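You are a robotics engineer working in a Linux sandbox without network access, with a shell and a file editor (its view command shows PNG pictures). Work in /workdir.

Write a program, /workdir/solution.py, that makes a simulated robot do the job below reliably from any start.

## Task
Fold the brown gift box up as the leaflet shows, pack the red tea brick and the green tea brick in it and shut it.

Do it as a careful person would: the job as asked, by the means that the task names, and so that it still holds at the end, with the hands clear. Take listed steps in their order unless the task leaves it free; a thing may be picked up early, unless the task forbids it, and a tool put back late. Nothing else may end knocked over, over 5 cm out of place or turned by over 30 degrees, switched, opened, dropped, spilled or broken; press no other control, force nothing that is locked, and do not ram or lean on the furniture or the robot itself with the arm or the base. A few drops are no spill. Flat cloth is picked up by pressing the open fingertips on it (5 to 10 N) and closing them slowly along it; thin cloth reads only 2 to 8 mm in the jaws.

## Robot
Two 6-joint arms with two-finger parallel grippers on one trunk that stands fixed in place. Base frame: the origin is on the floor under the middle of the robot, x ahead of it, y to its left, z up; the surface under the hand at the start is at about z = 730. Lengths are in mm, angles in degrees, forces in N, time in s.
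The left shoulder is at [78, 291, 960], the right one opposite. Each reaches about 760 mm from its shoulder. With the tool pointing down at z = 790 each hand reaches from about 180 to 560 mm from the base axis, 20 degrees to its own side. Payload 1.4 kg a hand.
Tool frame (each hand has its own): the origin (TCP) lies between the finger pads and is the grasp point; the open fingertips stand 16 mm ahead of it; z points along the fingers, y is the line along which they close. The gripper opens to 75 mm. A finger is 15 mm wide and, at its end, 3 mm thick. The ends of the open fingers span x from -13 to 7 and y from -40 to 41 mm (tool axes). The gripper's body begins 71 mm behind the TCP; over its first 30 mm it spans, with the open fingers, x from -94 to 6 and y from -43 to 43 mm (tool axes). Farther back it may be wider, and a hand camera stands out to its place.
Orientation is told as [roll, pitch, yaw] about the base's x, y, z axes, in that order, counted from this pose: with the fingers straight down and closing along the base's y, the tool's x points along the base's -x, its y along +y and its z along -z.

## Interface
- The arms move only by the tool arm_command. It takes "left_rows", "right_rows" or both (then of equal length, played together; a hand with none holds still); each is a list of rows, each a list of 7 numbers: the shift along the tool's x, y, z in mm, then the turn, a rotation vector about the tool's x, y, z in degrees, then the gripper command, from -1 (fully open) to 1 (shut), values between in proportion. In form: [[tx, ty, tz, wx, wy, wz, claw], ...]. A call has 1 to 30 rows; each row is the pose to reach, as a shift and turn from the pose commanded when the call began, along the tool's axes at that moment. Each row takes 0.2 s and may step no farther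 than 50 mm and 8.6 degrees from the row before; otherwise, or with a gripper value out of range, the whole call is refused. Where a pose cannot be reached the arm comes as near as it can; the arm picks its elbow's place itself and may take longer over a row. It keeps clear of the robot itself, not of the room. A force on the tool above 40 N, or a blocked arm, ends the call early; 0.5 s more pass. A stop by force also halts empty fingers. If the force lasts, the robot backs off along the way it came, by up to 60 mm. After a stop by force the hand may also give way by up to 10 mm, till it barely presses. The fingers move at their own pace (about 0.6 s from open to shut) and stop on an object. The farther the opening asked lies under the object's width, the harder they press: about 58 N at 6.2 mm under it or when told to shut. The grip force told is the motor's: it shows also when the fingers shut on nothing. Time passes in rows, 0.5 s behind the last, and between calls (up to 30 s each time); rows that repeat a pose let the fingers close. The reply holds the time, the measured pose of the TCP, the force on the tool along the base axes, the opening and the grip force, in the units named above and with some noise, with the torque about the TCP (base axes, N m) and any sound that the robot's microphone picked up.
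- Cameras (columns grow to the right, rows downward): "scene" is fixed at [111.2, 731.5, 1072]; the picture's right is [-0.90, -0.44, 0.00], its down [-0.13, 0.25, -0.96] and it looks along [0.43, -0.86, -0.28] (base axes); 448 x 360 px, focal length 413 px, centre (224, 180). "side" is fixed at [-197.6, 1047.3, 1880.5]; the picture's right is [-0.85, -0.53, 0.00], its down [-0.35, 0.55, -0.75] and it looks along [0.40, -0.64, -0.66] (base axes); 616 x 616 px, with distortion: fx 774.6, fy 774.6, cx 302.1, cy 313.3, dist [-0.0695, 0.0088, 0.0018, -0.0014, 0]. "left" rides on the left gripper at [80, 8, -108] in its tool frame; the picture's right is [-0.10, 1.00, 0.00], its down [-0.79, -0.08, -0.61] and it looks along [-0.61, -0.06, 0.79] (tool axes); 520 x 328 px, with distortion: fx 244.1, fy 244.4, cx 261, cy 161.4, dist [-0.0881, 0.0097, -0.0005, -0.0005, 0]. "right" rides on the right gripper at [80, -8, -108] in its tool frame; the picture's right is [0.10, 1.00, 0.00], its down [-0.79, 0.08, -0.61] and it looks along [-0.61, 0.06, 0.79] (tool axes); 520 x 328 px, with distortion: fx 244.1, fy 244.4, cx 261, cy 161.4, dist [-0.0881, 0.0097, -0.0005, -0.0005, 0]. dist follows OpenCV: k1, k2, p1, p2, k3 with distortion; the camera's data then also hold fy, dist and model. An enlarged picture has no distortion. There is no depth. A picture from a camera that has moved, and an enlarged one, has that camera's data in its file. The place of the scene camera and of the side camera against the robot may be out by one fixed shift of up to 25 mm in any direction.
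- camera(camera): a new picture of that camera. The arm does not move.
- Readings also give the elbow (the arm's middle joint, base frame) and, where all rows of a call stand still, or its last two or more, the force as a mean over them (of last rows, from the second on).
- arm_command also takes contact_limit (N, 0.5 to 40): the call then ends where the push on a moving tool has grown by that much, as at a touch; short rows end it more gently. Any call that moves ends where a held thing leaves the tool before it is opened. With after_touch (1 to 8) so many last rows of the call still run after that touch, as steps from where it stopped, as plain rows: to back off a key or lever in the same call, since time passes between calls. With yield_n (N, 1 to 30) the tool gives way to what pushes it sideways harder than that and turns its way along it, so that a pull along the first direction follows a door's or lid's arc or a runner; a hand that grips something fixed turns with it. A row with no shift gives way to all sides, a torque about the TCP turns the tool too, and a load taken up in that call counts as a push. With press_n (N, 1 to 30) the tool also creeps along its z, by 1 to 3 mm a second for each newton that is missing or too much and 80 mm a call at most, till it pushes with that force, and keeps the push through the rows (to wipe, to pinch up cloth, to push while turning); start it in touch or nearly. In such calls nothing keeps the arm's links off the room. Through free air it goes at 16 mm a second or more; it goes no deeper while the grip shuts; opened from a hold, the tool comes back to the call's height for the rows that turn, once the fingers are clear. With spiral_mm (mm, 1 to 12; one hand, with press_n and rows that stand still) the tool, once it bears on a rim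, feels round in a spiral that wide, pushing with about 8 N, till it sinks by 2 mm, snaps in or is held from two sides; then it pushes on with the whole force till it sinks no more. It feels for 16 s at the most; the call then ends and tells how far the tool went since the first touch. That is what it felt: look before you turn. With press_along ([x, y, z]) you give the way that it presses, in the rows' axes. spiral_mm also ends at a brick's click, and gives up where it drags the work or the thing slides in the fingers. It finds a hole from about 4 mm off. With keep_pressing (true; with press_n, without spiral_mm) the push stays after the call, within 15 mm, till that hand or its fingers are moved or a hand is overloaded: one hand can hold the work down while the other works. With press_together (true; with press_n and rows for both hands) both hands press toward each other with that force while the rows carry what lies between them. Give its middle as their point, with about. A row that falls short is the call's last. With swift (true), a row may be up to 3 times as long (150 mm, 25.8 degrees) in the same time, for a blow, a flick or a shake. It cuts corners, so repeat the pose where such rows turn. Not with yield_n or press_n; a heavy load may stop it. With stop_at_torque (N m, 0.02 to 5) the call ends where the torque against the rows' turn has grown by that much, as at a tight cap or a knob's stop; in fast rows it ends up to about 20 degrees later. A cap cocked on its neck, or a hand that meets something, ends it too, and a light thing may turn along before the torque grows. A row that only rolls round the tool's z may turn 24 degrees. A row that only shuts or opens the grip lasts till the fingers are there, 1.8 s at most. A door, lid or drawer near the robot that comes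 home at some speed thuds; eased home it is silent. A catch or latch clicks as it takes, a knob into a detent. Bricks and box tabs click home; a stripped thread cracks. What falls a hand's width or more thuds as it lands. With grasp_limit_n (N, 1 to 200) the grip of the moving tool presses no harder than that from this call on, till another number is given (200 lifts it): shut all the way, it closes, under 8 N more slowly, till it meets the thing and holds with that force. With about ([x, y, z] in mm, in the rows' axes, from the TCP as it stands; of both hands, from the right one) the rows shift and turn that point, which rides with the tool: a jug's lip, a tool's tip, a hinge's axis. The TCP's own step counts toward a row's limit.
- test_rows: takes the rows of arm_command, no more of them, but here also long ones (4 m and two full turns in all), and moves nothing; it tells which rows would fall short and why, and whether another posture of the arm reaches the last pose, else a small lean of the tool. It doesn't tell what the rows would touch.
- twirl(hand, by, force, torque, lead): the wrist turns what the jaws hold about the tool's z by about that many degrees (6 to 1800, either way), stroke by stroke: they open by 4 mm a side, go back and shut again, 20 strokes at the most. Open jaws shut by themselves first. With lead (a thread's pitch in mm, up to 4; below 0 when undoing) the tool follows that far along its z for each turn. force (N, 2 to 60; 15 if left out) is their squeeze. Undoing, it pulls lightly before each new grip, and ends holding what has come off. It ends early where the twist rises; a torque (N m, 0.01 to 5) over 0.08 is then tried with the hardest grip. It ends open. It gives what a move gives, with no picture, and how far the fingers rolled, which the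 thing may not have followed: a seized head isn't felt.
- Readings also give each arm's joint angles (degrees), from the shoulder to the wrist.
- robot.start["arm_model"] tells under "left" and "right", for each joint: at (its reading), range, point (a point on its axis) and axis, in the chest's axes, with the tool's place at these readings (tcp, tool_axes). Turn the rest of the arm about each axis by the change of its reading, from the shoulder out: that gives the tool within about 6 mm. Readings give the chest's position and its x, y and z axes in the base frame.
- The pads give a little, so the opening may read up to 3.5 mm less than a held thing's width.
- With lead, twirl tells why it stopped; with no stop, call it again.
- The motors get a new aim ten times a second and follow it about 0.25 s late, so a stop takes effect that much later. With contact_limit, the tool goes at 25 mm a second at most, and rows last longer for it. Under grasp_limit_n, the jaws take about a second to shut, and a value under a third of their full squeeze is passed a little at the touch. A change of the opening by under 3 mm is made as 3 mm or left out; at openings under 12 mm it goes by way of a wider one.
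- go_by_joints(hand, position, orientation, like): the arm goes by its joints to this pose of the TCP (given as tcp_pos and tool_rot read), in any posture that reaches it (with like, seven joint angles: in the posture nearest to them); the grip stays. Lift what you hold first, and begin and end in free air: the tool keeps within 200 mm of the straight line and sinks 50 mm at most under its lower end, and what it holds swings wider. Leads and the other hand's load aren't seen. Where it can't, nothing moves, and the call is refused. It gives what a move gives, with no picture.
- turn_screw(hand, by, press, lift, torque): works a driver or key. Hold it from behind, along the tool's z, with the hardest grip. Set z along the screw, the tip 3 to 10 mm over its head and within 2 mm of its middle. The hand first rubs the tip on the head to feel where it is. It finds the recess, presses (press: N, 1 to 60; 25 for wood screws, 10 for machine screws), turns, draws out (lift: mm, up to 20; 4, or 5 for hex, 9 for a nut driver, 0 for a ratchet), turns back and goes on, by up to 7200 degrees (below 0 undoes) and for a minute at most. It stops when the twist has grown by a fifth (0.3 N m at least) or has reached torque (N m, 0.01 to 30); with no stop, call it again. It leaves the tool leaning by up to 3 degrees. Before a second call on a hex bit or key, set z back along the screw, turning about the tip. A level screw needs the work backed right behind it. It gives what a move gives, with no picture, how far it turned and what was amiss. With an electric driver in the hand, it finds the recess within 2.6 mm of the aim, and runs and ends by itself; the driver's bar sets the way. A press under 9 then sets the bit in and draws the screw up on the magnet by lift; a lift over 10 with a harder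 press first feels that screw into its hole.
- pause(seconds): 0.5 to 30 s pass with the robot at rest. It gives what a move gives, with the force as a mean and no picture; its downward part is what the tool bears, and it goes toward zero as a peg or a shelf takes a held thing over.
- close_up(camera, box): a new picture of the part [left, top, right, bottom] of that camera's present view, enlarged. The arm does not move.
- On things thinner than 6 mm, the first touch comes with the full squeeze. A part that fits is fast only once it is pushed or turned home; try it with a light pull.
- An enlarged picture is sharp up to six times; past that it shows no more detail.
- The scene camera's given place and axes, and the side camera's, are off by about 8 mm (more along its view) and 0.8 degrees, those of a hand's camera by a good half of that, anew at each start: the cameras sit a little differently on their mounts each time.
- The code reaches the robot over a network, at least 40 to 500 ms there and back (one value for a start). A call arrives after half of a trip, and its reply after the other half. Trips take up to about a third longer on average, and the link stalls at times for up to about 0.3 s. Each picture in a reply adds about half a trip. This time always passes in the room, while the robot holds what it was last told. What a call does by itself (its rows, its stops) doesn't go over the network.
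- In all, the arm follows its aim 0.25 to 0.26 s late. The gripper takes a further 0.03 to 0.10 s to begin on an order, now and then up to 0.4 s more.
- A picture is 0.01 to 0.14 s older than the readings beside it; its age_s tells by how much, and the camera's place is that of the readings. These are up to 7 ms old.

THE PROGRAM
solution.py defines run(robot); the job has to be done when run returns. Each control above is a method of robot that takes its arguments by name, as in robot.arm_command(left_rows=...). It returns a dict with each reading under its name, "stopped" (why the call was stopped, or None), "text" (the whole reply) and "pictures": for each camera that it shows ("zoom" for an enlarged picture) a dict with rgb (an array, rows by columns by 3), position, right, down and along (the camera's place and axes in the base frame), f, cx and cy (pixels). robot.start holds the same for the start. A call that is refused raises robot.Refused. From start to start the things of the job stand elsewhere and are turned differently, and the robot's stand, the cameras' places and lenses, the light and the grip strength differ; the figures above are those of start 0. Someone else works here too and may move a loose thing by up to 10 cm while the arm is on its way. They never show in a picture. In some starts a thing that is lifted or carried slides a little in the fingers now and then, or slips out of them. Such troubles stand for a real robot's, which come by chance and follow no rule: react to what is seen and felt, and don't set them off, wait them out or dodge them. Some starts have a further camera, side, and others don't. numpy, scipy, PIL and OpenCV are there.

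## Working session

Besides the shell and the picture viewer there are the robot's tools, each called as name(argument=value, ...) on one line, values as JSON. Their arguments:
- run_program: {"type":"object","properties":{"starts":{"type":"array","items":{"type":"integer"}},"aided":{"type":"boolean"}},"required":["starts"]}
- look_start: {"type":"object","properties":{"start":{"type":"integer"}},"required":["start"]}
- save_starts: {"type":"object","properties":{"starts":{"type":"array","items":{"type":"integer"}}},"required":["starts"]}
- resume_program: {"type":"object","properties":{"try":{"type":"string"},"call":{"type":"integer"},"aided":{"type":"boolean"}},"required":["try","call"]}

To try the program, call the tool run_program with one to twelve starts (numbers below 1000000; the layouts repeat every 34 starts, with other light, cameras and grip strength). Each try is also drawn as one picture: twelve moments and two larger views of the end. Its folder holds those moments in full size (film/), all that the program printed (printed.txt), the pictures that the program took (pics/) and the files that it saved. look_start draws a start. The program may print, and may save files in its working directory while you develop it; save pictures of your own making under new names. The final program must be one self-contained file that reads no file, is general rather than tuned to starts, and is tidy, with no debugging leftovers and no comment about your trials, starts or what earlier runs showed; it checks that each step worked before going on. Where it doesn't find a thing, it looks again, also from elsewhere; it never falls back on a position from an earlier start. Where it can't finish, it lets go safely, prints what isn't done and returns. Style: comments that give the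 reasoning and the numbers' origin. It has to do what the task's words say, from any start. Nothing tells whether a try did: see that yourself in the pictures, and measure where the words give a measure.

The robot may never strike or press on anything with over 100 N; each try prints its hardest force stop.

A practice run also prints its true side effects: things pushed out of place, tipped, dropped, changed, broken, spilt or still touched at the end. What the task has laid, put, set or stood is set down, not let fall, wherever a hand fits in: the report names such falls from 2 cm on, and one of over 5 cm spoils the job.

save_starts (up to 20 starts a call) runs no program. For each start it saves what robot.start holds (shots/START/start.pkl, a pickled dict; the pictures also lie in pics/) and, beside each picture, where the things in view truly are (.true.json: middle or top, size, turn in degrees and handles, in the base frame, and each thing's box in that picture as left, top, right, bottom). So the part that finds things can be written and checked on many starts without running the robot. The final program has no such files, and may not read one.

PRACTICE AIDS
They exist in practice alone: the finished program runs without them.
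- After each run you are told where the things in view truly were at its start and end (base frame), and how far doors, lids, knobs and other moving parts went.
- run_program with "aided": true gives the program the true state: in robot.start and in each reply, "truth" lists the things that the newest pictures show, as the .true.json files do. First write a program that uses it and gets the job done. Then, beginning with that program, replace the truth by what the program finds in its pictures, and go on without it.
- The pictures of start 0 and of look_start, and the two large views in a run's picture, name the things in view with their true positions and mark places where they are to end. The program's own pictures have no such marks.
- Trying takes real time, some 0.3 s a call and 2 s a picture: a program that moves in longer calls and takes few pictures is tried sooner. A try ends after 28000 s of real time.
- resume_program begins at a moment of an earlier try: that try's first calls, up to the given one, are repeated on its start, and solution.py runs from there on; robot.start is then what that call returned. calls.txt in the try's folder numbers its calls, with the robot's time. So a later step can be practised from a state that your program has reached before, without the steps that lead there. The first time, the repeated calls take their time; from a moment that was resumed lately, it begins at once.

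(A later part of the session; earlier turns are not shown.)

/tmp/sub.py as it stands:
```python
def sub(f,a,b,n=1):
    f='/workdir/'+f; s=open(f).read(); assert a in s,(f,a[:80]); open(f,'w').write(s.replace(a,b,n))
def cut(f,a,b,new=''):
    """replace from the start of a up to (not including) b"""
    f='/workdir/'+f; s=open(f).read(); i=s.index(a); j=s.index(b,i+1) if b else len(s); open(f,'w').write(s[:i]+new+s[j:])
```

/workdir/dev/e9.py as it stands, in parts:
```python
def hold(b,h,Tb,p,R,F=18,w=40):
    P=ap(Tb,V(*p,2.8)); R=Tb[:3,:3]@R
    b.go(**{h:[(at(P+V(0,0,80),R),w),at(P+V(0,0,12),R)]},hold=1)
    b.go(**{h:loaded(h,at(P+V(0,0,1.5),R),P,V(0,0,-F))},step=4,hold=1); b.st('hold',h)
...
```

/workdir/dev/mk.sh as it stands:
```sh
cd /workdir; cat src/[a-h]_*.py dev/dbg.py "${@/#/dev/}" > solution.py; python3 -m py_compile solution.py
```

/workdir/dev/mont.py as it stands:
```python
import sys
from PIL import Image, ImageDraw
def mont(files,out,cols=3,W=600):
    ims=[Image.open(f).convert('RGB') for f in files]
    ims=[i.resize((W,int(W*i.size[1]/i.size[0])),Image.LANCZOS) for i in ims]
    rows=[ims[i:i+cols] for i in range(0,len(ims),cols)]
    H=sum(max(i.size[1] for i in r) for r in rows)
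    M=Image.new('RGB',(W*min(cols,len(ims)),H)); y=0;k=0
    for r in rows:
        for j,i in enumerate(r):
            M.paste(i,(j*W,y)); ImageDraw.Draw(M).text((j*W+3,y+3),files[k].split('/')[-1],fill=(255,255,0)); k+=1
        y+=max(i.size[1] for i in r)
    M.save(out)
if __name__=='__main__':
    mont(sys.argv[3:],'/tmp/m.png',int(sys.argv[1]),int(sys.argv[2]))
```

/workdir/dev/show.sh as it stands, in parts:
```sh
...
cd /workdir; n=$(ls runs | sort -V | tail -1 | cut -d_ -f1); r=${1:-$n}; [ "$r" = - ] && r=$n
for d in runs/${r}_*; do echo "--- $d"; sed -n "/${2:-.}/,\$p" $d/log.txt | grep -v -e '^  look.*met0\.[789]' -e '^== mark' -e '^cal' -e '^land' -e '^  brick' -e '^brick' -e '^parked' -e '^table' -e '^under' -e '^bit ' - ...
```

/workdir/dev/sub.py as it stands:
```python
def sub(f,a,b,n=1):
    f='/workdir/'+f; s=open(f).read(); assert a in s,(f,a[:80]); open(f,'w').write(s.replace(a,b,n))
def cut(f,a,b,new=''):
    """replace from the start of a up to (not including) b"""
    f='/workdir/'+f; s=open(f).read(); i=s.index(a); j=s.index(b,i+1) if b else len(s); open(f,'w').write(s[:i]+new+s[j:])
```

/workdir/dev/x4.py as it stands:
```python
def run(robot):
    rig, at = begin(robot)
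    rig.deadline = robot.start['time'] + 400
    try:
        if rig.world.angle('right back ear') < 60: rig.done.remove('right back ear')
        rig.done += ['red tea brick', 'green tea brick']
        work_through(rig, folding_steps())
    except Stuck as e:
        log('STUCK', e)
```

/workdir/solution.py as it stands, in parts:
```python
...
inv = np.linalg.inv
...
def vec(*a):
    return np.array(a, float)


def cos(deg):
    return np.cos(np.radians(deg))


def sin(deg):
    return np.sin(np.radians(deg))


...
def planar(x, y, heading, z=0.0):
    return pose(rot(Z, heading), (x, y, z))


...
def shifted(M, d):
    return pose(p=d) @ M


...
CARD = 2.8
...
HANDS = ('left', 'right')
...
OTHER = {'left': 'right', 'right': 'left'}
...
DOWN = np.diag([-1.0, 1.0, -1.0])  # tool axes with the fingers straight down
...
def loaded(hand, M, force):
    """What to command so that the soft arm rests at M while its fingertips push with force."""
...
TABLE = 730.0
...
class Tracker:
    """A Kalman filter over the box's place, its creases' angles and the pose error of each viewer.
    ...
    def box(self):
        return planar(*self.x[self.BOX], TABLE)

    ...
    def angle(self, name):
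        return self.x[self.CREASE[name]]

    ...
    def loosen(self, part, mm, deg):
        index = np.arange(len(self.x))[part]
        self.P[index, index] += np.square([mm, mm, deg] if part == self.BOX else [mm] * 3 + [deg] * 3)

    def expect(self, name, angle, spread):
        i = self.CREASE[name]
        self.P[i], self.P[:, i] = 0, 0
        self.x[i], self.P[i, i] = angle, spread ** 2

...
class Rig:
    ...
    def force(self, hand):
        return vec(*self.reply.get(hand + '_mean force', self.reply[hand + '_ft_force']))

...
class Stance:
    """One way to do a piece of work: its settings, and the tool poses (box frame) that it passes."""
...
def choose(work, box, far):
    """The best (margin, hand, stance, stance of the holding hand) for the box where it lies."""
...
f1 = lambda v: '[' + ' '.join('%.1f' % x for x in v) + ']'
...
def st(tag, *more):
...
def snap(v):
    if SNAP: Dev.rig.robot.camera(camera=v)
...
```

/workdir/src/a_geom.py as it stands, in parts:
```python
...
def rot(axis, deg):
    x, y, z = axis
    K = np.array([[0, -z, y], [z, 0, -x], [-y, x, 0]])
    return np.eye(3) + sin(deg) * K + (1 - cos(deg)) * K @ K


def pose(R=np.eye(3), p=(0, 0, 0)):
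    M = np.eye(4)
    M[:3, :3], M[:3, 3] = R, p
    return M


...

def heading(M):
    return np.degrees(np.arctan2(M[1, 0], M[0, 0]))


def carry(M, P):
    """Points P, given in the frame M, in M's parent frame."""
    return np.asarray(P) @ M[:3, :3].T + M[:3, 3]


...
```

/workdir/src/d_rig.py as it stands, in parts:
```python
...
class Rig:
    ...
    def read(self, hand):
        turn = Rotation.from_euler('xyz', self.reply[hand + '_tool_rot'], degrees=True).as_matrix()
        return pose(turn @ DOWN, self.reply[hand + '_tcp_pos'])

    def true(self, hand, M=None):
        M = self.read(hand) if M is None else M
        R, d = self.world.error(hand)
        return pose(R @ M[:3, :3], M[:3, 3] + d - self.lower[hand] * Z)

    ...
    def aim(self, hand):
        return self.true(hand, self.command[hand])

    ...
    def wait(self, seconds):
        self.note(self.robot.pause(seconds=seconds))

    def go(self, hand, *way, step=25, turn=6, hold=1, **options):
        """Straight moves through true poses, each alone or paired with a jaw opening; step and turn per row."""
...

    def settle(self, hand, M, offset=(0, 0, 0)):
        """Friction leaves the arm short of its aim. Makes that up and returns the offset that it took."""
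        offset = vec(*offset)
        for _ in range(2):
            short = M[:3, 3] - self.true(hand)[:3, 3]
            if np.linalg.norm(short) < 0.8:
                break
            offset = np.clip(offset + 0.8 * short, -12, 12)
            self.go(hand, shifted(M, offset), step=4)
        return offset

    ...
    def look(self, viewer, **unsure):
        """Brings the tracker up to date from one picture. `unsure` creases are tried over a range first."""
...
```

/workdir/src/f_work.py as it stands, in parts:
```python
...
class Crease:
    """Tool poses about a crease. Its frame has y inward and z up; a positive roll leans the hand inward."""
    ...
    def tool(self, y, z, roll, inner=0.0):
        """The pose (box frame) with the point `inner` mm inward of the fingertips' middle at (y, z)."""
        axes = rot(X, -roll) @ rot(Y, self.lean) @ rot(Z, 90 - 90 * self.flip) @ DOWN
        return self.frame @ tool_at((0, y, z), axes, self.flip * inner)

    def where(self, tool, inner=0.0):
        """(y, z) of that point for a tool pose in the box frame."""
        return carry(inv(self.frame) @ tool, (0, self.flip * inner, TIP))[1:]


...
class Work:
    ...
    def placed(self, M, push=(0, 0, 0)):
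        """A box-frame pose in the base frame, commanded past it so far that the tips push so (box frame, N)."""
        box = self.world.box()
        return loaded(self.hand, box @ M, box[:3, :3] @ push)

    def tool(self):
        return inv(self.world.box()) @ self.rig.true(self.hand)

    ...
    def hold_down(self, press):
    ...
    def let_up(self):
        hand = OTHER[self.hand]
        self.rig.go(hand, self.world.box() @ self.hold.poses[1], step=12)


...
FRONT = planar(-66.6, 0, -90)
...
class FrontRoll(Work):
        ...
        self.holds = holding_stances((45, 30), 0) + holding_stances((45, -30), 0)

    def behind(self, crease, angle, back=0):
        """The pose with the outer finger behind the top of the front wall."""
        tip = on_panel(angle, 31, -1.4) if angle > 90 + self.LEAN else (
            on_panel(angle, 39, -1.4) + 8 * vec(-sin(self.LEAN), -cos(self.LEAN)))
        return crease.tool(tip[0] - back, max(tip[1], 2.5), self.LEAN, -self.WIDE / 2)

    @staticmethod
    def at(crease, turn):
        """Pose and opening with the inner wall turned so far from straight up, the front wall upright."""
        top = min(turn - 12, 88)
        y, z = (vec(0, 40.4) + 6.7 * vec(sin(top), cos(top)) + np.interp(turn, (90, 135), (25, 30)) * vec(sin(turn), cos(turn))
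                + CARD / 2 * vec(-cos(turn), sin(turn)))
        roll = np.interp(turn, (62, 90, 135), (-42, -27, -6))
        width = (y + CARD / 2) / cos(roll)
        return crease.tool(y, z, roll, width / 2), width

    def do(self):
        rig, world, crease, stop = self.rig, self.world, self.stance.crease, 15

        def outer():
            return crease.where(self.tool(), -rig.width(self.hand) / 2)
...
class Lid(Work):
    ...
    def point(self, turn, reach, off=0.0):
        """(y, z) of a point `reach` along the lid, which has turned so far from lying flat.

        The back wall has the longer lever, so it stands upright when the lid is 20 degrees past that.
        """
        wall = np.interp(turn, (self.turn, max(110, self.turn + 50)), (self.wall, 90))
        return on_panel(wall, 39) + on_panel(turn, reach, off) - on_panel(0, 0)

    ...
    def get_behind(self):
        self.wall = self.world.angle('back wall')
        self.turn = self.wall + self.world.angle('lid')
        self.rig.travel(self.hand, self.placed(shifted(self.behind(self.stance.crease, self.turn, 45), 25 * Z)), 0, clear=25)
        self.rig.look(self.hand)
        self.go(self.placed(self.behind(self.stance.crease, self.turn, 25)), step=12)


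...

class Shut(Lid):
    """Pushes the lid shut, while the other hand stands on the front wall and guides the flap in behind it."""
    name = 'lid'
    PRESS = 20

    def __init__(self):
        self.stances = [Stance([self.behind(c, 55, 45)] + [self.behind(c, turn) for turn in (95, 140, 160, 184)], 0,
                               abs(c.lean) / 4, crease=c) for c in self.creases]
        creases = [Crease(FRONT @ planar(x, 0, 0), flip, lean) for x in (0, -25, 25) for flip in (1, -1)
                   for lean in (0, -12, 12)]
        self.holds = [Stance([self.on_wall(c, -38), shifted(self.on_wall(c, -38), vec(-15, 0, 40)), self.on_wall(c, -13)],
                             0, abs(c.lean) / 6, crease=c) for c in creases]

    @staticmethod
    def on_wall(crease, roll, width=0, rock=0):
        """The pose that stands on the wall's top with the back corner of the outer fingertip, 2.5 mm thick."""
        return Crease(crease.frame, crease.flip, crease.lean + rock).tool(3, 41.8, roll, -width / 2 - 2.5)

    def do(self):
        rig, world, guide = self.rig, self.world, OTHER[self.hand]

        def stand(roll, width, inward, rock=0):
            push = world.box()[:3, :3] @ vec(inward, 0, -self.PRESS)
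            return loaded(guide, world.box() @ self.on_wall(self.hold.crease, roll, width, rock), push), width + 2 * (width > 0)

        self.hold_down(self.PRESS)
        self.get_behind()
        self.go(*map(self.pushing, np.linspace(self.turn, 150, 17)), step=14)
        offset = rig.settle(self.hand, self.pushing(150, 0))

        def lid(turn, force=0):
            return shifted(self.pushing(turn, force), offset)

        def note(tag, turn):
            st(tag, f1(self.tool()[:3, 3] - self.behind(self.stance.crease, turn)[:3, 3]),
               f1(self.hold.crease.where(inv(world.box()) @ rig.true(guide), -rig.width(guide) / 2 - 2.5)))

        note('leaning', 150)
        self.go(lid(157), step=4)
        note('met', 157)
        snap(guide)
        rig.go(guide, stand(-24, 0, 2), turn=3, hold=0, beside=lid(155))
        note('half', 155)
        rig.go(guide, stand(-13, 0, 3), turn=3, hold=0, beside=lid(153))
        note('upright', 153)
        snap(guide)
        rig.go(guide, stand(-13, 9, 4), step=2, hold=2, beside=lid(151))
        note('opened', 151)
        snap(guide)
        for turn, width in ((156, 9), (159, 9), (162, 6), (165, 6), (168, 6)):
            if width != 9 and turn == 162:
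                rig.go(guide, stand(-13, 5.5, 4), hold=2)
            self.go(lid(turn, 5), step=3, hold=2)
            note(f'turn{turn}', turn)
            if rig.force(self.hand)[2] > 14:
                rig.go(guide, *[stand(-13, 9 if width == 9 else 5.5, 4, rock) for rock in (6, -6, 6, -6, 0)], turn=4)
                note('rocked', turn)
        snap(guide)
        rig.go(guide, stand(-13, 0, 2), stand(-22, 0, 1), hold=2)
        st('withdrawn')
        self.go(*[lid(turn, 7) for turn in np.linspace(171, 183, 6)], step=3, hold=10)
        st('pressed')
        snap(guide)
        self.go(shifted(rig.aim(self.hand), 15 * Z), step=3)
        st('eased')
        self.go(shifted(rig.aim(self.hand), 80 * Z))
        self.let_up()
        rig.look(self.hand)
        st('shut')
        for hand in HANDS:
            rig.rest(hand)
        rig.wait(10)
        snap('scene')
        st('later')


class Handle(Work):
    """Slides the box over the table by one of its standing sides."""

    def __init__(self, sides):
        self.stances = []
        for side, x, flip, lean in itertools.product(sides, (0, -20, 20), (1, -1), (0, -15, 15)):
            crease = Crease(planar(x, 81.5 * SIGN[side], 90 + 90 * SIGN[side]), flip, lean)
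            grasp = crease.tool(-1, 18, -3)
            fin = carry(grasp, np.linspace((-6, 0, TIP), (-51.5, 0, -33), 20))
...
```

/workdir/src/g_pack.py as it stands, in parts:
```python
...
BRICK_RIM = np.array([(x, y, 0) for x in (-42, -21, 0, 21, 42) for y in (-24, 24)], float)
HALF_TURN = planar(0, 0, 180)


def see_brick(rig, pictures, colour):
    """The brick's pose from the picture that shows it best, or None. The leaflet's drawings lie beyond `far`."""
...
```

View /tmp/m.png

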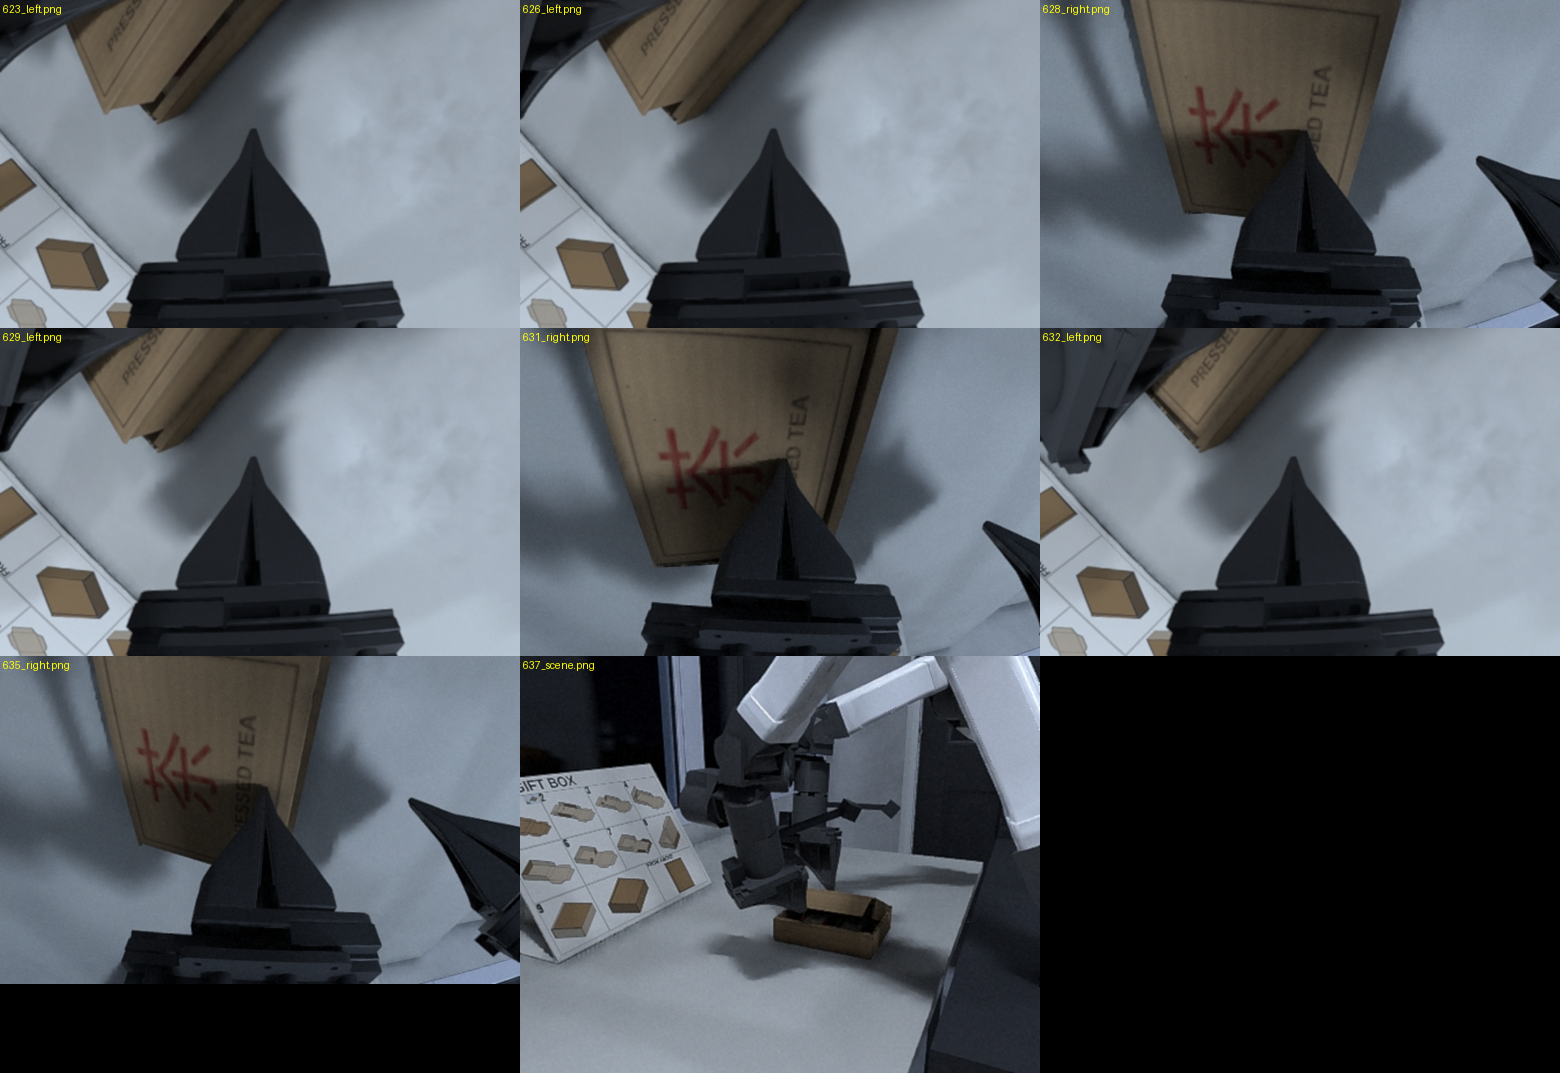

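```bash
cd /workdir
cat > /tmp/ed.py <<'E'
exec(open('/workdir/dev/sub.py').read())
cut('src/f_work.py', 'class Shut(Lid):', 'class Handle(Work):', '''class Shut(Lid):
    """One hand leans the lid over and holds the box at the lid's root; the other thumbs the flap in.

    The fingertip sticks to the flap's face, so its place sets both the flap's fold and the lid's height.
    """
    name = 'lid'
    ROLL, DEPTH = -45, 18  # the thumb's lean, and how far from the flap's crease it bears

    def __init__(self):
        self.stances = [Stance([self.behind(c, 55, 45), self.behind(c, 95), self.behind(c, 150), self.on_root(c)], 0,
                               abs(c.lean) / 4, crease=c) for c in self.creases]
        creases = [Crease(FRONT, flip, lean) for flip in (1, -1) for lean in (0, -12, 12)]
        self.holds = [Stance([self.on_wall(c), shifted(self.on_wall(c), vec(-20, 0, 40)), self.thumb(c, 142, 55),
                              self.thumb(c, 170, 100)], 0, abs(c.lean) / 6, crease=c) for c in creases]

    def on_wall(self, crease):
        return crease.tool(3, 41.8, self.ROLL, -2.5)

    def on_root(self, crease, up=0):
        return crease.tool(*(self.point(158, 8, -1.4) + (-2, up)), -35, -2)

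    def thumb(self, crease, turn, flap, back=3):
        """The pose with the round fingertip on the flap. Pushed back, the lid gives 3 mm till its wings hook."""
        slant = 270 - turn - flap
        y, z = (vec(133.3 + back, 40.4) + 122.6 * vec(cos(turn), sin(turn)) - self.DEPTH * vec(sin(slant), cos(slant))
                + (CARD / 2 + 2.3) * vec(-cos(slant), sin(slant)) - 2.3 * vec(sin(self.ROLL), cos(self.ROLL)))
        return crease.tool(y, z, self.ROLL)

    def do(self):
        rig, world, front, crease = self.rig, self.world, OTHER[self.hand], self.stance.crease
        rest = world.angle('lid flap')

        def thumb(turn, flap):
            """The pose that the readings should show, and the push that makes the crease's 0.17 N m."""
            folded = np.clip((flap - rest) / (100 - rest), 0, 1)
            M = world.box() @ self.thumb(self.hold.crease, turn, flap, 1.5 + 1.5 * min(1, 3 * folded))
            push = world.box()[:3, :3] @ (vec(-cos(turn), 0, -sin(turn)) * 170 / self.DEPTH * folded)
            return shifted(M, 0.8 * (push - M[:3, 2] * (push @ M[:3, 2]))), push

        def pushing(turn, flap):
            return shifted(loaded(front, *thumb(turn, flap)), offset)

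        def root(force):
            return self.placed(self.on_root(crease), (-force / 4.5, 0, -force))

        def note(tag):
            st(tag, f1(crease.where(self.tool())), f1(self.hold.crease.where(inv(world.box()) @ rig.true(front))))

        self.hold_down(18)
        self.get_behind()
        self.go(*map(self.pushing, np.linspace(self.turn, 145, 16)), self.pushing(150, 0), step=14)
        note('leaning')
        world.expect('back wall', 90, 2)
        world.expect('lid', 60, 4)
        self.let_up()
        rig.go(front, shifted(thumb(140, rest)[0], 10 * Z))
        rig.look(front)
        rig.go(front, thumb(144, rest)[0], step=8)
        offset = rig.settle(front, thumb(144, rest)[0])
        rig.go(front, *[pushing(turn, rest) for turn in (148, 152, 156, 158)], step=5)
        note('taken')
        snap(front)
        self.go(shifted(rig.aim(self.hand), 10 * Z), self.placed(self.on_root(crease, 30)), step=15)
        rig.look(self.hand)
        self.go(self.placed(self.on_root(crease, 8)), step=10)
        behind = rig.settle(self.hand, self.placed(self.on_root(crease, 8)))
        self.go(shifted(root(9), behind), step=3, hold=2)
        note('root')
        rig.go(front, *[pushing(158 + 3 * t, rest + (103 - rest) * t) for t in np.linspace(0.1, 1, 10)], step=3, hold=2,
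               beside=shifted(root(19), behind))
        note('folded')
        M, push = thumb(161, 103)
        offset = rig.settle(front, M, offset, push)
        note('settled')
        snap(front)
        for turn, flap in ((165, 102), (168, 101), (171, 100)):
            rig.go(front, pushing(turn, flap), step=2.5, hold=2)
            note(f'turn{turn}')
        snap(front)
        outside = world.box() @ self.hold.crease.tool(0, 47, self.ROLL)
        rig.go(front, shifted(outside, offset), step=3, hold=2)
        note('released')
        snap(front)
        over = [world.box() @ self.hold.crease.tool(y, z, self.ROLL) for y, z in ((-5, 80), (28, 80), (28, 66))]
        rig.go(front, *over, step=12, hold=0)
        down = world.box() @ self.hold.crease.tool(24, 41.8, self.ROLL, -2.5)
        rig.go(front, loaded(front, down, -5 * Z), step=3, hold=10)
        note('pressed')
        snap(front)
        rig.go(front, shifted(down, 15 * Z), step=4)
        self.go(shifted(rig.aim(self.hand), 25 * Z), step=4)
        note('eased')
        self.go(shifted(rig.aim(self.hand), 70 * Z), beside=shifted(down, 80 * Z))
        rig.look(self.hand)
        st('shut')
        for hand in HANDS:
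            rig.rest(hand)
        rig.wait(20)
        snap('scene')
        st('later')


''')
sub('src/d_rig.py', '''    def settle(self, hand, M, offset=(0, 0, 0)):''', '''    def settle(self, hand, M, offset=(0, 0, 0), push=(0, 0, 0)):''')
sub('src/d_rig.py', '''            self.go(hand, shifted(M, offset), step=4)''', '''            self.go(hand, shifted(loaded(hand, M, push), offset), step=4)''')
E
python3 /tmp/ed.py; bash dev/mk.sh x4.py; cat dev/reach.py; python3 - <<'E'
import os; os.chdir('/tmp')
exec(open('/workdir/solution.py').read())
s=Shut()
print(choose(s, planar(402,48,-90,TABLE), 660)[:2])
c=s.holds[0].crease
for t,f,b in ((144,55,1.5),(158,55,1.5),(161,103,3),(165,102,3),(171,100,3)): print(t,f,c.where(s.thumb(c,t,f,b)))
c=s.stances[0].crease; print(c.where(s.on_root(c)))
E
```

```text
import pickle,sys,time,glob
exec(''.join(open(f).read() for f in sorted(glob.glob('/workdir/src/[a-h]_*.py'))))
np.set_printoptions(precision=1,suppress=True,linewidth=200)
LAY=pickle.load(open('/workdir/dev/layouts.pkl','rb'))
def table(work,y=0,far=670,xs=range(300,521,40),hs=range(-180,180,30)):
    print(getattr(work,'name',''),'y',y,len(work.stances),len(work.holds)); print('    ',' '.join('%5d'%h for h in hs))
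    for x in xs:
        print(x,' ',' '.join('%4.0f%s'%(lambda c:(max(c[0],-99),c[1][0]))(choose(work,planar(x,y,h,TABLE),far)) for h in hs))
(np.float64(15.0), 'right')
144 55 [ 19.01692555 108.47431828]
158 55 [ 5.64237037 78.00000123]
161 103 [16.44452488 61.17367134]
165 102 [14.8668628  52.72318075]
171 100 [13.45046188 39.8906874 ]
[ 6.53132569 45.84206302]
```

resume_program(try="038_start0", call=518, aided=true)

```text
start 0: the program ran to its end; ended at 1409 s after 48 calls; force stops 0; side effects: none; picture: runs/041_start0/film.png
truly, at the start (base frame, mm): brown gift box middle [387.0, 59.0, 731.0], turned -91.0 degrees; red tea brick middle [427.0, 240.0, 741.0], turned -72.0 degrees; brown gift box inside top [389.0, 59.0, 733.0], turned -91.0 degrees; green tea brick middle [433.0, -203.0, 741.0], turned 52.0 degrees; brown gift box right front ear middle [298.0, -41.0, 731.0], turned to -0.0 degrees (shut 90.0, open 0.0); brown gift box right side middle [385.0, -43.0, 731.0], turned to 0.0 degrees (shut 90.0, open 0.0); brown gift box front wall middle [301.0, 60.0, 731.0], turned to -0.0 degrees (shut 90.0, open 0.0); brown gift box wall top middle [278.0, 61.0, 731.0], turned to -0.0 degrees (shut 90.0, open 0.0); brown gift box right back ear middle [471.0, -44.0, 731.0], turned to 0.0 degrees (shut 90.0, open 0.0); brown gift box inner wall middle [255.0, 61.0, 731.0], turned to 0.0 degrees (shut 90.0, open 0.0); brown gift box left front ear middle [301.0, 161.0, 731.0], turned to -0.0 degrees (shut 90.0, open 0.0); brown gift box back wall middle [473.0, 57.0, 731.0], turned to -0.0 degrees (shut 90.0, open 0.0); brown gift box left side middle [389.0, 160.0, 731.0], turned to 0.0 degrees (shut 90.0, open 0.0);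 brown gift box right lid wing middle [555.0, -36.0, 731.0], turned to 0.0 degrees (shut 90.0, open 0.0); brown gift box lid middle [554.0, 55.0, 731.0], turned to 0.0 degrees (shut 90.0, open 0.0); brown gift box left back ear middle [474.0, 158.0, 731.0], turned to 0.0 degrees (shut 90.0, open 0.0)
truly, at the end (base frame, mm): brown gift box middle [306.0, 374.0, 731.0], turned 164.0 degrees; red tea brick middle [393.0, 453.0, 741.0], turned -95.0 degrees; brown gift box inside top [306.0, 372.0, 733.0], turned 164.0 degrees; green tea brick middle [401.0, -427.0, 741.0], turned 69.0 degrees; brown gift box lid flap middle [292.0, 326.0, 890.0], turned to 42.5 degrees (shut 90.0, open 0.0); brown gift box wall top middle [324.0, 435.0, 771.0], turned to 81.3 degrees (shut 90.0, open 0.0); brown gift box right lid wing middle [216.0, 336.0, 821.0], turned to 94.0 degrees (shut 90.0, open 0.0); brown gift box lid middle [285.0, 300.0, 822.0], turned to 51.4 degrees (shut 90.0, open 0.0); brown gift box front wall middle [325.0, 438.0, 751.0], turned to 89.3 degrees (shut 90.0, open 0.0); brown gift box right side middle [228.0, 397.0, 751.0], turned to 89.0 degrees (shut 90.0, open 0.0); brown gift box left lid wing middle [362.0, 293.0, 821.0], turned to 94.3 degrees (shut 90.0, open 0.0); brown gift box right back ear middle [231.0, 329.0, 751.0], turned to 86.8 degrees (shut 90.0, open 0.0); brown gift box left side middle [385.0, 351.0, 751.0], turned to 88.6 degrees (shut 90.0, open 0.0); brown gift box back wall middle [284.0, 298.0, 747.0], turned to 51.9 degrees (shut 90.0, open 0.0); brown gift box left back ear middle [346.0, 295.0, 751.0], turned to 85.5 degrees (shut 90.0, open 0.0)
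truly, parts that move: brown gift box right front ear turns from 90 (shut) to 0 (open) degrees: -0 at the start, -0 to 90.1 on the way, 89.5 at the end; brown gift box right side turns from 90 (shut) to 0 (open) degrees: 0 at the start, 0 to 89.1 on the way, 89 at the end; brown gift box front wall turns from 90 (shut) to 0 (open) degrees: -0 at the start, -0 to 90.7 on the way, 89.3 at the end; brown gift box wall top turns from 90 (shut) to 0 (open) degrees: -0 at the start, -0 to 81.3 on the way, 81.3 at the end; brown gift box right back ear turns from 90 (shut) to 0 (open) degrees: 0 at the start, 0 to 90.5 on the way, 86.8 at the end; brown gift box inner wall turns from 90 (shut) to 0 (open) degrees: 0 at the start, 0 to 97.7 on the way, 97.5 at the end; brown gift box left front ear turns from 90 (shut) to 0 (open) degrees: -0 at the start, -0 to -0 on the way, -0 at the end; brown gift box back wall turns from 90 (shut) to 0 (open) degrees: -0 at the start, -0 to 90.7 on the way, 51.9 at the end
```

```bash
cd /workdir; sed -n '/WORK lid /,$p' runs/041_start0/log.txt | cut -c1-190; python3 dev/mont.py 3 520 runs/041_start0/pics/*.png
```

```text
WORK lid right 15
  look left c522 met0.84 box[402.1 41.0 -89.0] err[-2.6 -4.3 2.0 0.9 2.8 3.3]
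hold c527 t1316 l:F[-5 1 14] w0.0 g43 B[402 48]-90 RFE=90 RS=89 FW=91 WT=81 RBE=87 IW=98 LFE=90 BW=42 LS=89 RLW=96 LID=8 LBE=84 LLW=95 LF=54
  look right c529 met0.72 box[402.3 41.0 -89.2] err[-2.4 -6.0 1.6 0.2 0.9 0.0]
leaning c531 t1327 l:F[-4 1 12] w0.0 g43 r:F[2 -2 1] w0.0 g45 B[402 47]-90 RBE=90 BW=91 LID=57 [78.0 90.0] [4.1 37.9]
  look left c534 met0.82 box[402.0 41.0 -89.0] err[-3.1 -3.7 1.3 1.0 3.0 3.1]
taken c538 t1338 l:F[-0 0 1] w0.0 g44 r:F[0 -1 0] w0.0 g44 B[406 50]-90 FW=89 LID=67 LBE=90 LF=53 [79.7 89.9] [5.9 81.4]
  look right c541 met0.95 box[402.4 41.0 -89.3] err[-3.7 -13.9 -1.2 0.1 1.1 0.1]
root c545 t1349 l:F[-0 -1 1] w0.0 g44 r:F[2 1 5] w0.0 g45 B[406 50]-90 [4.7 41.4] [5.9 81.0]
folded c546 t1352 l:F[-11 -1 5] w0.0 g42 r:F[7 2 14] w0.0 g44 B[406 50]-90 RBE=89 BW=85 LID=83 LBE=89 LF=65 [1.0 38.9] [14.5 61.8]
settled c548 t1355 l:F[-15 -3 5] w0.0 g43 r:F[9 1 15] w0.0 g44 B[406 49]-90 [0.5 38.7] [15.9 61.8]
turn165 c550 t1357 l:F[-18 -1 13] w0.0 g43 r:F[10 2 17] w0.0 g44 B[406 48]-90 RLW=95 LF=64 [-0.4 38.6] [17.0 60.5]
turn168 c551 t1359 l:F[-22 -3 18] w0.0 g43 r:F[11 2 18] w0.0 g45 B[405 47]-90 LF=64 [-1.4 38.7] [18.4 59.9]
turn171 c552 t1361 l:F[-23 -1 18] w0.0 g43 r:F[11 2 19] w0.0 g45 B[405 44]-90 BW=86 RLW=94 LID=88 LF=38 [-2.5 38.2] [18.6 50.3]
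released c554 t1365 l:F[1 0 -0] w0.0 g43 r:F[4 0 12] w0.0 g45 B[405 46]-90 RBE=90 BW=91 LID=84 LBE=91 LF=41 [1.6 38.8] [7.5 50.3]
pressed c557 t1373 l:F[-2 -0 7] w0.0 g43 r:F[3 1 11] w0.0 g44 B[405 48]-90 LID=86 LBE=90 LF=24 [2.7 38.6] [26.5 46.0]
eased c560 t1378 l:F[1 1 -1] w0.0 g43 r:F[-1 0 -2] w0.0 g45 B[404 48]-90 RBE=89 BW=88 LID=85 LBE=89 LF=40 [-1.9 50.4] [26.3 56.5]
  CHEAT box [402 41 -89]
  look right c562 met0.83 box[400.3 75.9 -90.4] err[-3.4 -13.5 -1.4 0.2 1.1 0.0]
shut c562 t1380 l:F[-0 1 -0] w0.0 g43 r:F[-1 1 -2] w0.0 g44 B[404 83]-91 RBE=88 BW=74 LID=63 LBE=88
later c566 t1408 B[306 374]-106 RBE=87 BW=52 LID=51 LBE=86 LLW=94 LF=42
== mark lid call 566
```

View /tmp/m.png

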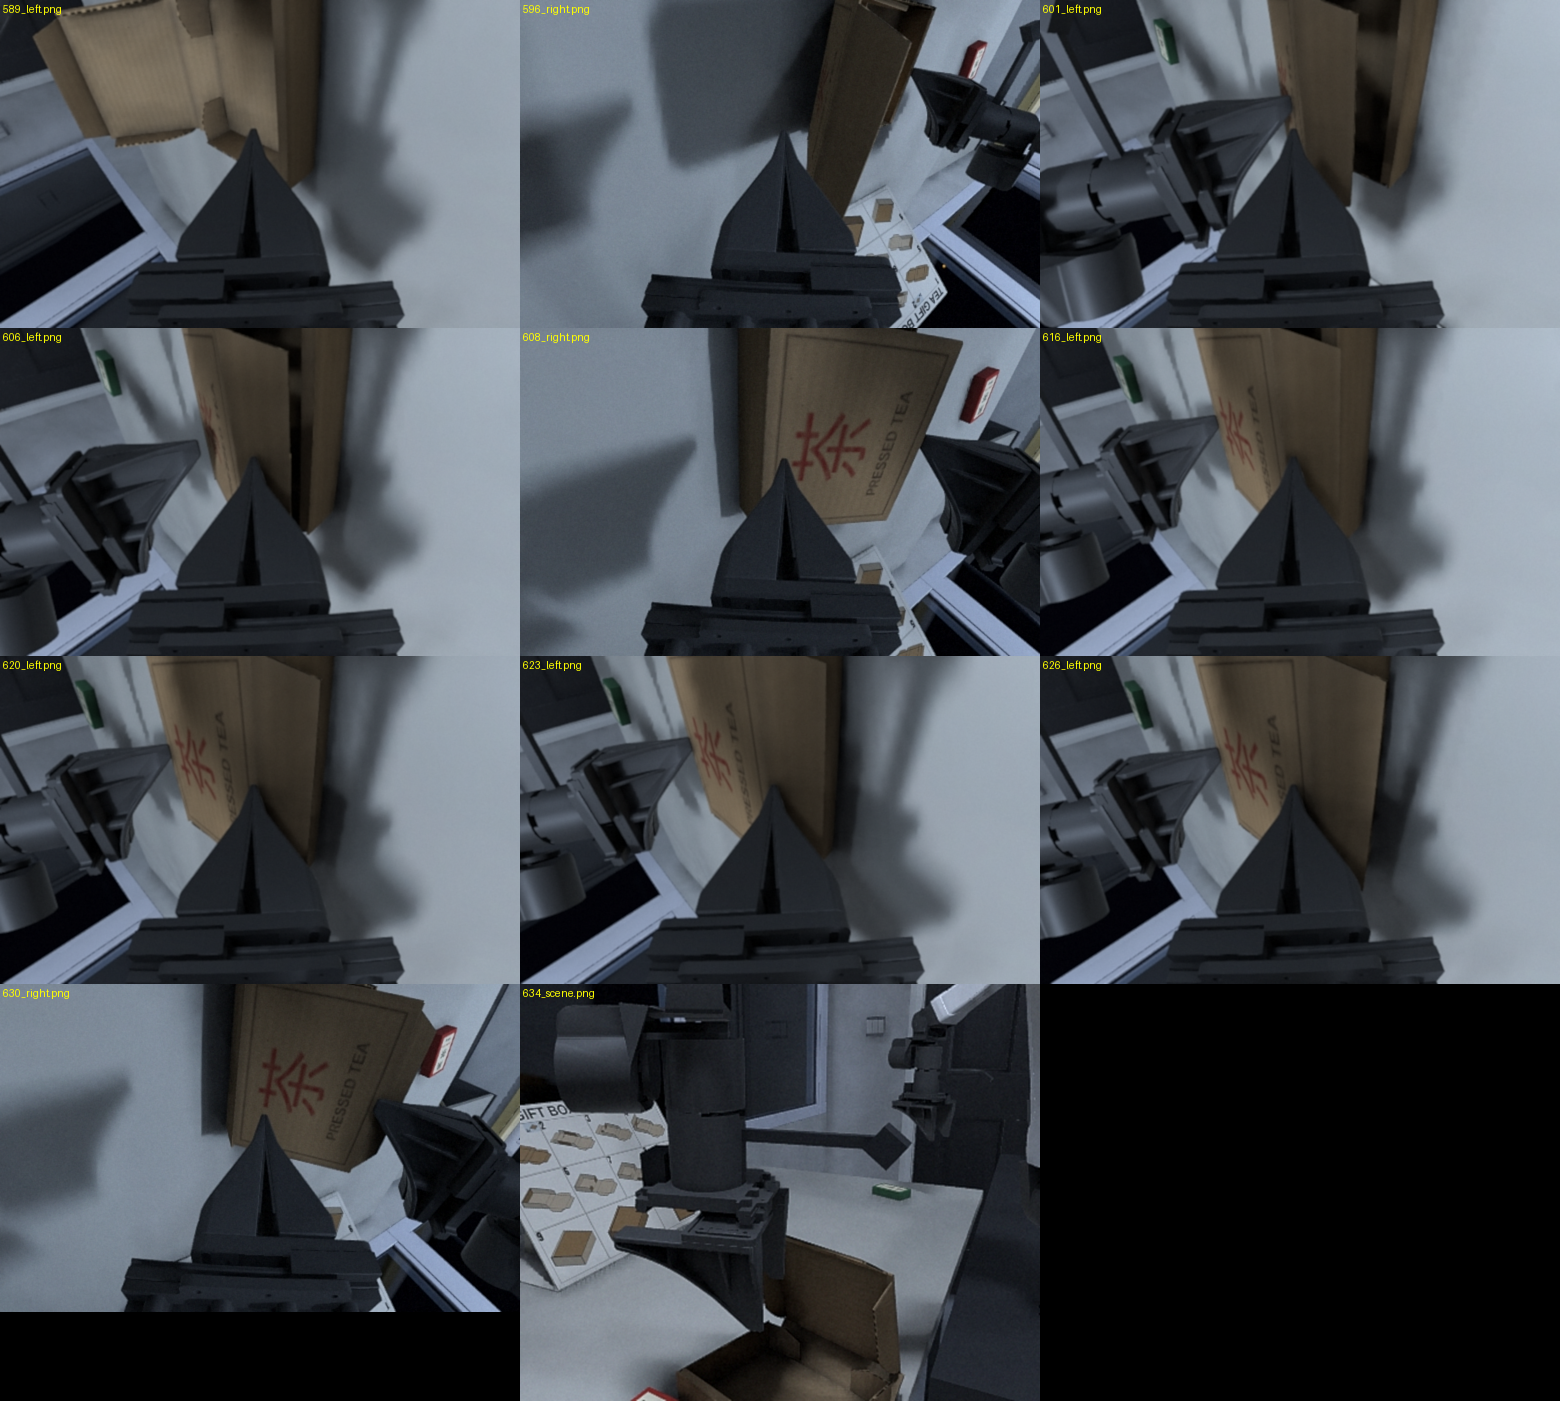

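```bash
cd /workdir
cat > /tmp/ed.py <<'E'
exec(open('/workdir/dev/sub.py').read())
F='src/f_work.py'
sub(F, '''self.behind(c, 150), self.on_root(c)], 0,''', '''self.behind(c, 150), self.on_ridge()], 0,''')
cut(F, '    def on_root(self', '    def thumb(self', '''    @staticmethod
    def on_ridge(up=0):
        """The pose that rests the slanted edge of the fingers' fin on the ridge between back wall and lid."""
        axes = rot(Y, -3) @ HALF_TURN[:3, :3] @ DOWN
        return pose(axes, vec(67.5, 0, 41.3 + up) - axes @ vec(-24, 0, -3.5))

''')
cut(F, '        def root(force):', '        def note(tag):', '')
cut(F, '''        rig.go(front, thumb(144, rest)[0], step=8)''', '''        note('folded')''', '''        short = 4 * world.box()[:3, 0]  # the fingertip slides outward along the flap easily, but not inward
        rig.go(front, shifted(thumb(144, rest)[0], short), step=8)
        offset = rig.settle(front, shifted(thumb(144, rest)[0], short))
        rig.go(front, *[shifted(pushing(turn, rest), short) for turn in (148, 152, 156, 159)], step=5)
        note('taken')
        self.go(shifted(rig.aim(self.hand), 10 * Z), self.placed(self.behind(crease, 150, 80)), self.placed(self.on_ridge(60)))
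        rig.look(self.hand)
        self.go(self.placed(self.on_ridge(10)), step=12)
        behind = rig.settle(self.hand, self.placed(self.on_ridge(10)))
        self.go(shifted(self.placed(self.on_ridge(), (-4, 0, -14)), behind), step=3, hold=2)
        note('ridge')
        for _ in range(3):
            missing = 18 - rig.force(self.hand)[2]
            if missing < 3:
                break
            self.go(shifted(rig.aim(self.hand), -min(missing / 2, 5) * Z), step=3, hold=2)
            note('ridge')
        world.loosen(Tracker.BOX, 4, 1.5)
        world.expect('lid', 68, 3)
        rig.look(front)
        rig.go(front, pushing(157, rest), step=3)
        offset = rig.settle(front, thumb(157, rest)[0], offset)
        note('placed')
        snap(front)
        rig.go(front, *[pushing(157 + 1.5 * t, rest + (80 - rest) * t) for t in np.linspace(0.2, 1, 5)], step=3, hold=2)
        note('half')
        snap(front)
        rig.go(front, *[pushing(158.5 + 2 * t, 80 + 23 * t) for t in np.linspace(0.2, 1, 5)], step=3, hold=2)
''')
sub(F, '''M, push = thumb(161, 103)''', '''M, push = thumb(160.5, 103)''')
sub(F, '''        self.go(shifted(rig.aim(self.hand), 70 * Z), beside=shifted(down, 80 * Z))''', '''        self.go(shifted(rig.aim(self.hand), world.box()[:3, :3] @ (110, 0, 70)), beside=shifted(down, world.box()[:3, :3] @ (-70, 0, 80)))''')
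sub(F, '''        for hand in HANDS:
            rig.rest(hand)
        rig.wait(20)''', '''        rig.wait(20)''')
sub('src/g_pack.py', 'HALF_TURN = planar(0, 0, 180)\n', '')
sub('src/a_geom.py', '''def heading(M):''', '''HALF_TURN = planar(0, 0, 180)


def heading(M):''')
E
python3 /tmp/ed.py; bash dev/mk.sh x4.py; python3 - <<'E'
import os; os.chdir('/tmp')
exec(open('/workdir/solution.py').read())
s=Shut()
r=choose(s, planar(402,48,-90,TABLE), 660); print(r[:2], r[2].crease.flip, r[2].crease.lean)
M=s.on_ridge(); print(carry(M,[(0,0,16),(-51.5,0,-33),(-97,0,-52)]))
E
```

```text
(np.float64(15.0), 'right') 1 0
[[ 9.24876600e+01 -2.93915232e-15  2.30827870e+01]
 [ 3.84937771e+01  3.36777870e-15  6.93203325e+01]
 [-7.93824991e+00  8.93992163e-15  8.59130076e+01]]
```

resume_program(try="038_start0", call=518, aided=true)

```text
start 0: the program ran to its end; ended at 1408 s after 48 calls; force stops 0; side effects: none; picture: runs/042_start0/film.png
truly, at the start (base frame, mm): brown gift box middle [387.0, 59.0, 731.0], turned -91.0 degrees; red tea brick middle [427.0, 240.0, 741.0], turned -72.0 degrees; brown gift box inside top [389.0, 59.0, 733.0], turned -91.0 degrees; green tea brick middle [433.0, -203.0, 741.0], turned 52.0 degrees; brown gift box right front ear middle [298.0, -41.0, 731.0], turned to -0.0 degrees (shut 90.0, open 0.0); brown gift box right side middle [385.0, -43.0, 731.0], turned to 0.0 degrees (shut 90.0, open 0.0); brown gift box front wall middle [301.0, 60.0, 731.0], turned to -0.0 degrees (shut 90.0, open 0.0); brown gift box wall top middle [278.0, 61.0, 731.0], turned to -0.0 degrees (shut 90.0, open 0.0); brown gift box right back ear middle [471.0, -44.0, 731.0], turned to 0.0 degrees (shut 90.0, open 0.0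); brown gift box inner wall middle [255.0, 61.0, 731.0], turned to 0.0 degrees (shut 90.0, open 0.0); brown gift box left front ear middle [301.0, 161.0, 731.0], turned to -0.0 degrees (shut 90.0, open 0.0); brown gift box back wall middle [473.0, 57.0, 731.0], turned to -0.0 degrees (shut 90.0, open 0.0); brown gift box left side middle [389.0, 160.0, 731.0], turned to 0.0 degrees (shut 90.0, open 0.0); brown gift box right lid wing middle [555.0, -36.0, 731.0], turned to 0.0 degrees (shut 90.0, open 0.0); brown gift box lid middle [554.0, 55.0, 731.0], turned to 0.0 degrees (shut 90.0, open 0.0); brown gift box left back ear middle [474.0, 158.0, 731.0], turned to 0.0 degrees (shut 90.0, open 0.0)
truly, at the end (base frame, mm): brown gift box middle [403.0, 81.0, 731.0], turned -180.0 degrees; red tea brick middle [400.0, 428.0, 741.0], turned -70.0 degrees; brown gift box inside top [403.0, 79.0, 733.0], turned -180.0 degrees; green tea brick middle [401.0, -427.0, 741.0], turned 69.0 degrees; brown gift box wall top middle [402.0, 144.0, 771.0], turned to 81.3 degrees (shut 90.0, open 0.0); brown gift box front wall middle [402.0, 148.0, 751.0], turned to 89.3 degrees (shut 90.0, open 0.0); brown gift box inner wall middle [402.0, 141.0, 752.0], turned to 97.5 degrees (shut 90.0, open 0.0); brown gift box lid middle [403.0, 1.0, 823.0], turned to 47.8 degrees (shut 90.0, open 0.0); brown gift box lid flap middle [403.0, 25.0, 890.0], turned to 54.7 degrees (shut 90.0, open 0.0); brown gift box right side middle [321.0, 80.0, 751.0], turned to 89.0 degrees (shut 90.0, open 0.0); brown gift box left side middle [485.0, 81.0, 751.0], turned to 88.5 degrees (shut 90.0, open 0.0); brown gift box right lid wing middle [327.0, 15.0, 823.0], turned to 94.5 degrees (shut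 90.0, open 0.0); brown gift box left lid wing middle [479.0, 16.0, 823.0], turned to 95.2 degrees (shut 90.0, open 0.0); brown gift box back wall middle [403.0, 2.0, 747.0], turned to 51.9 degrees (shut 90.0, open 0.0); brown gift box left back ear middle [463.0, 16.0, 751.0], turned to 85.4 degrees (shut 90.0, open 0.0); brown gift box right back ear middle [344.0, 16.0, 751.0], turned to 86.8 degrees (shut 90.0, open 0.0)
truly, parts that move: brown gift box right front ear turns from 90 (shut) to 0 (open) degrees: -0 at the start, -0 to 90.1 on the way, 89.5 at the end; brown gift box right side turns from 90 (shut) to 0 (open) degrees: 0 at the start, 0 to 89.1 on the way, 89 at the end; brown gift box front wall turns from 90 (shut) to 0 (open) degrees: -0 at the start, -0 to 90.7 on the way, 89.3 at the end; brown gift box wall top turns from 90 (shut) to 0 (open) degrees: -0 at the start, -0 to 81.3 on the way, 81.3 at the end; brown gift box right back ear turns from 90 (shut) to 0 (open) degrees: 0 at the start, 0 to 90.1 on the way, 86.8 at the end; brown gift box inner wall turns from 90 (shut) to 0 (open) degrees: 0 at the start, 0 to 97.7 on the way, 97.5 at the end; brown gift box left front ear turns from 90 (shut) to 0 (open) degrees: -0 at the start, -0 to -0 on the way, -0 at the end; brown gift box back wall turns from 90 (shut) to 0 (open) degrees: -0 at the start, -0 to 90.7 on the way, 51.9 at the end
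```

```bash
cd /workdir; sed -n '/WORK lid /,$p' runs/042_start0/log.txt | sed 's/ w0.0 g[0-9]*//g' | cut -c1-170; python3 dev/mont.py 3 520 $(ls runs/042_start0/pics/*.png | tail -12)
```

```text
WORK lid right 15
  look left c522 met0.85 box[402.1 41.1 -89.0] err[-2.7 -4.3 2.4 1.0 2.8 3.2]
hold c527 t1317 l:F[-5 1 14] B[402 47]-90 RFE=90 RS=89 FW=91 WT=81 RBE=87 IW=98 LFE=90 BW=42 LS=89 RLW=96 LID=8 LBE=84 LLW=95 LF=54
  look right c529 met0.79 box[402.3 41.0 -89.2] err[-2.3 -5.4 1.5 0.2 0.9 0.0]
leaning c531 t1327 l:F[-4 -0 14] r:F[2 -2 1] B[402 46]-90 RBE=90 BW=91 LID=57 [77.9 89.4] [4.3 38.2]
  look left c534 met0.91 box[402.1 41.1 -89.1] err[-3.3 -1.6 3.2 1.6 3.1 3.0]
taken c536 t1336 l:F[0 -0 2] r:F[2 -3 2] B[402 46]-90 FW=89 LID=71 LBE=90 [78.8 89.4] [9.3 77.3]
  look right c538 met0.90 box[402.0 41.1 -89.0] err[0.3 -11.0 0.0 -1.1 0.4 0.2]
ridge c542 t1350 l:F[-0 -0 1] r:F[2 -1 17] B[402 46]-90 [-20.7 22.4] [9.7 76.2]
  look left c543 met0.82 box[402.7 40.9 -88.4] err[-3.5 -1.4 4.1 1.4 3.2 3.0]
placed c545 t1353 l:F[0 0 0] r:F[2 -1 16] B[402 46]-90 LID=70 [-20.4 22.4] [6.5 80.0]
half c547 t1356 l:F[-3 -0 2] r:F[3 0 15] B[402 46]-90 RBE=89 BW=84 LID=77 LBE=89 LF=63 [-24.4 22.2] [13.3 75.1]
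folded c549 t1359 l:F[-11 -1 6] r:F[3 -0 17] B[402 45]-90 tilt2 BW=85 RLW=95 LID=81 LF=75 [-27.2 22.2] [17.3 67.1]
settled c550 t1360 l:F[-10 -2 5] r:F[4 0 15] B[403 42]-91 [-28.3 22.6] [18.3 64.3]
turn165 c552 t1363 l:F[-14 -1 12] r:F[5 0 14] B[403 40]-91 [-30.5 22.7] [19.8 62.1]
turn168 c553 t1365 l:F[-15 -1 14] r:F[5 1 13] B[403 38]-90 [-32.9 23.0] [22.4 61.5]
turn171 c554 t1367 l:F[-16 -0 16] r:F[6 0 13] B[403 36]-90 [-34.8 23.3] [24.2 60.5]
released c556 t1370 l:F[1 -0 0] r:F[2 0 17] B[403 35]-90 RBE=90 BW=91 LID=78 LBE=90 LF=58 [-31.9 23.4] [3.2 48.3]
pressed c559 t1378 l:F[-0 -1 2] r:F[2 0 16] B[403 36]-91 LID=60 LF=55 [-31.0 23.1] [23.1 41.2]
eased c562 t1384 l:F[1 -0 -0] r:F[-0 1 -0] B[404 69]-89 RBE=88 BW=77 LID=62 LBE=88 [-13.2 32.8] [24.0 54.3]
  CHEAT box [403 41 -88]
  look right c564 met0.76 box[404.4 77.9 -91.3] err[1.0 -11.4 0.1 -0.5 0.9 0.6]
shut c564 t1386 l:F[-0 0 -2] r:F[-1 1 1] B[403 81]-90 RBE=87 BW=52 LID=48 LBE=85
later c566 t1407 l:F[0 0 -1] r:F[-1 1 -0] B[403 81]-90
== mark lid call 566
```

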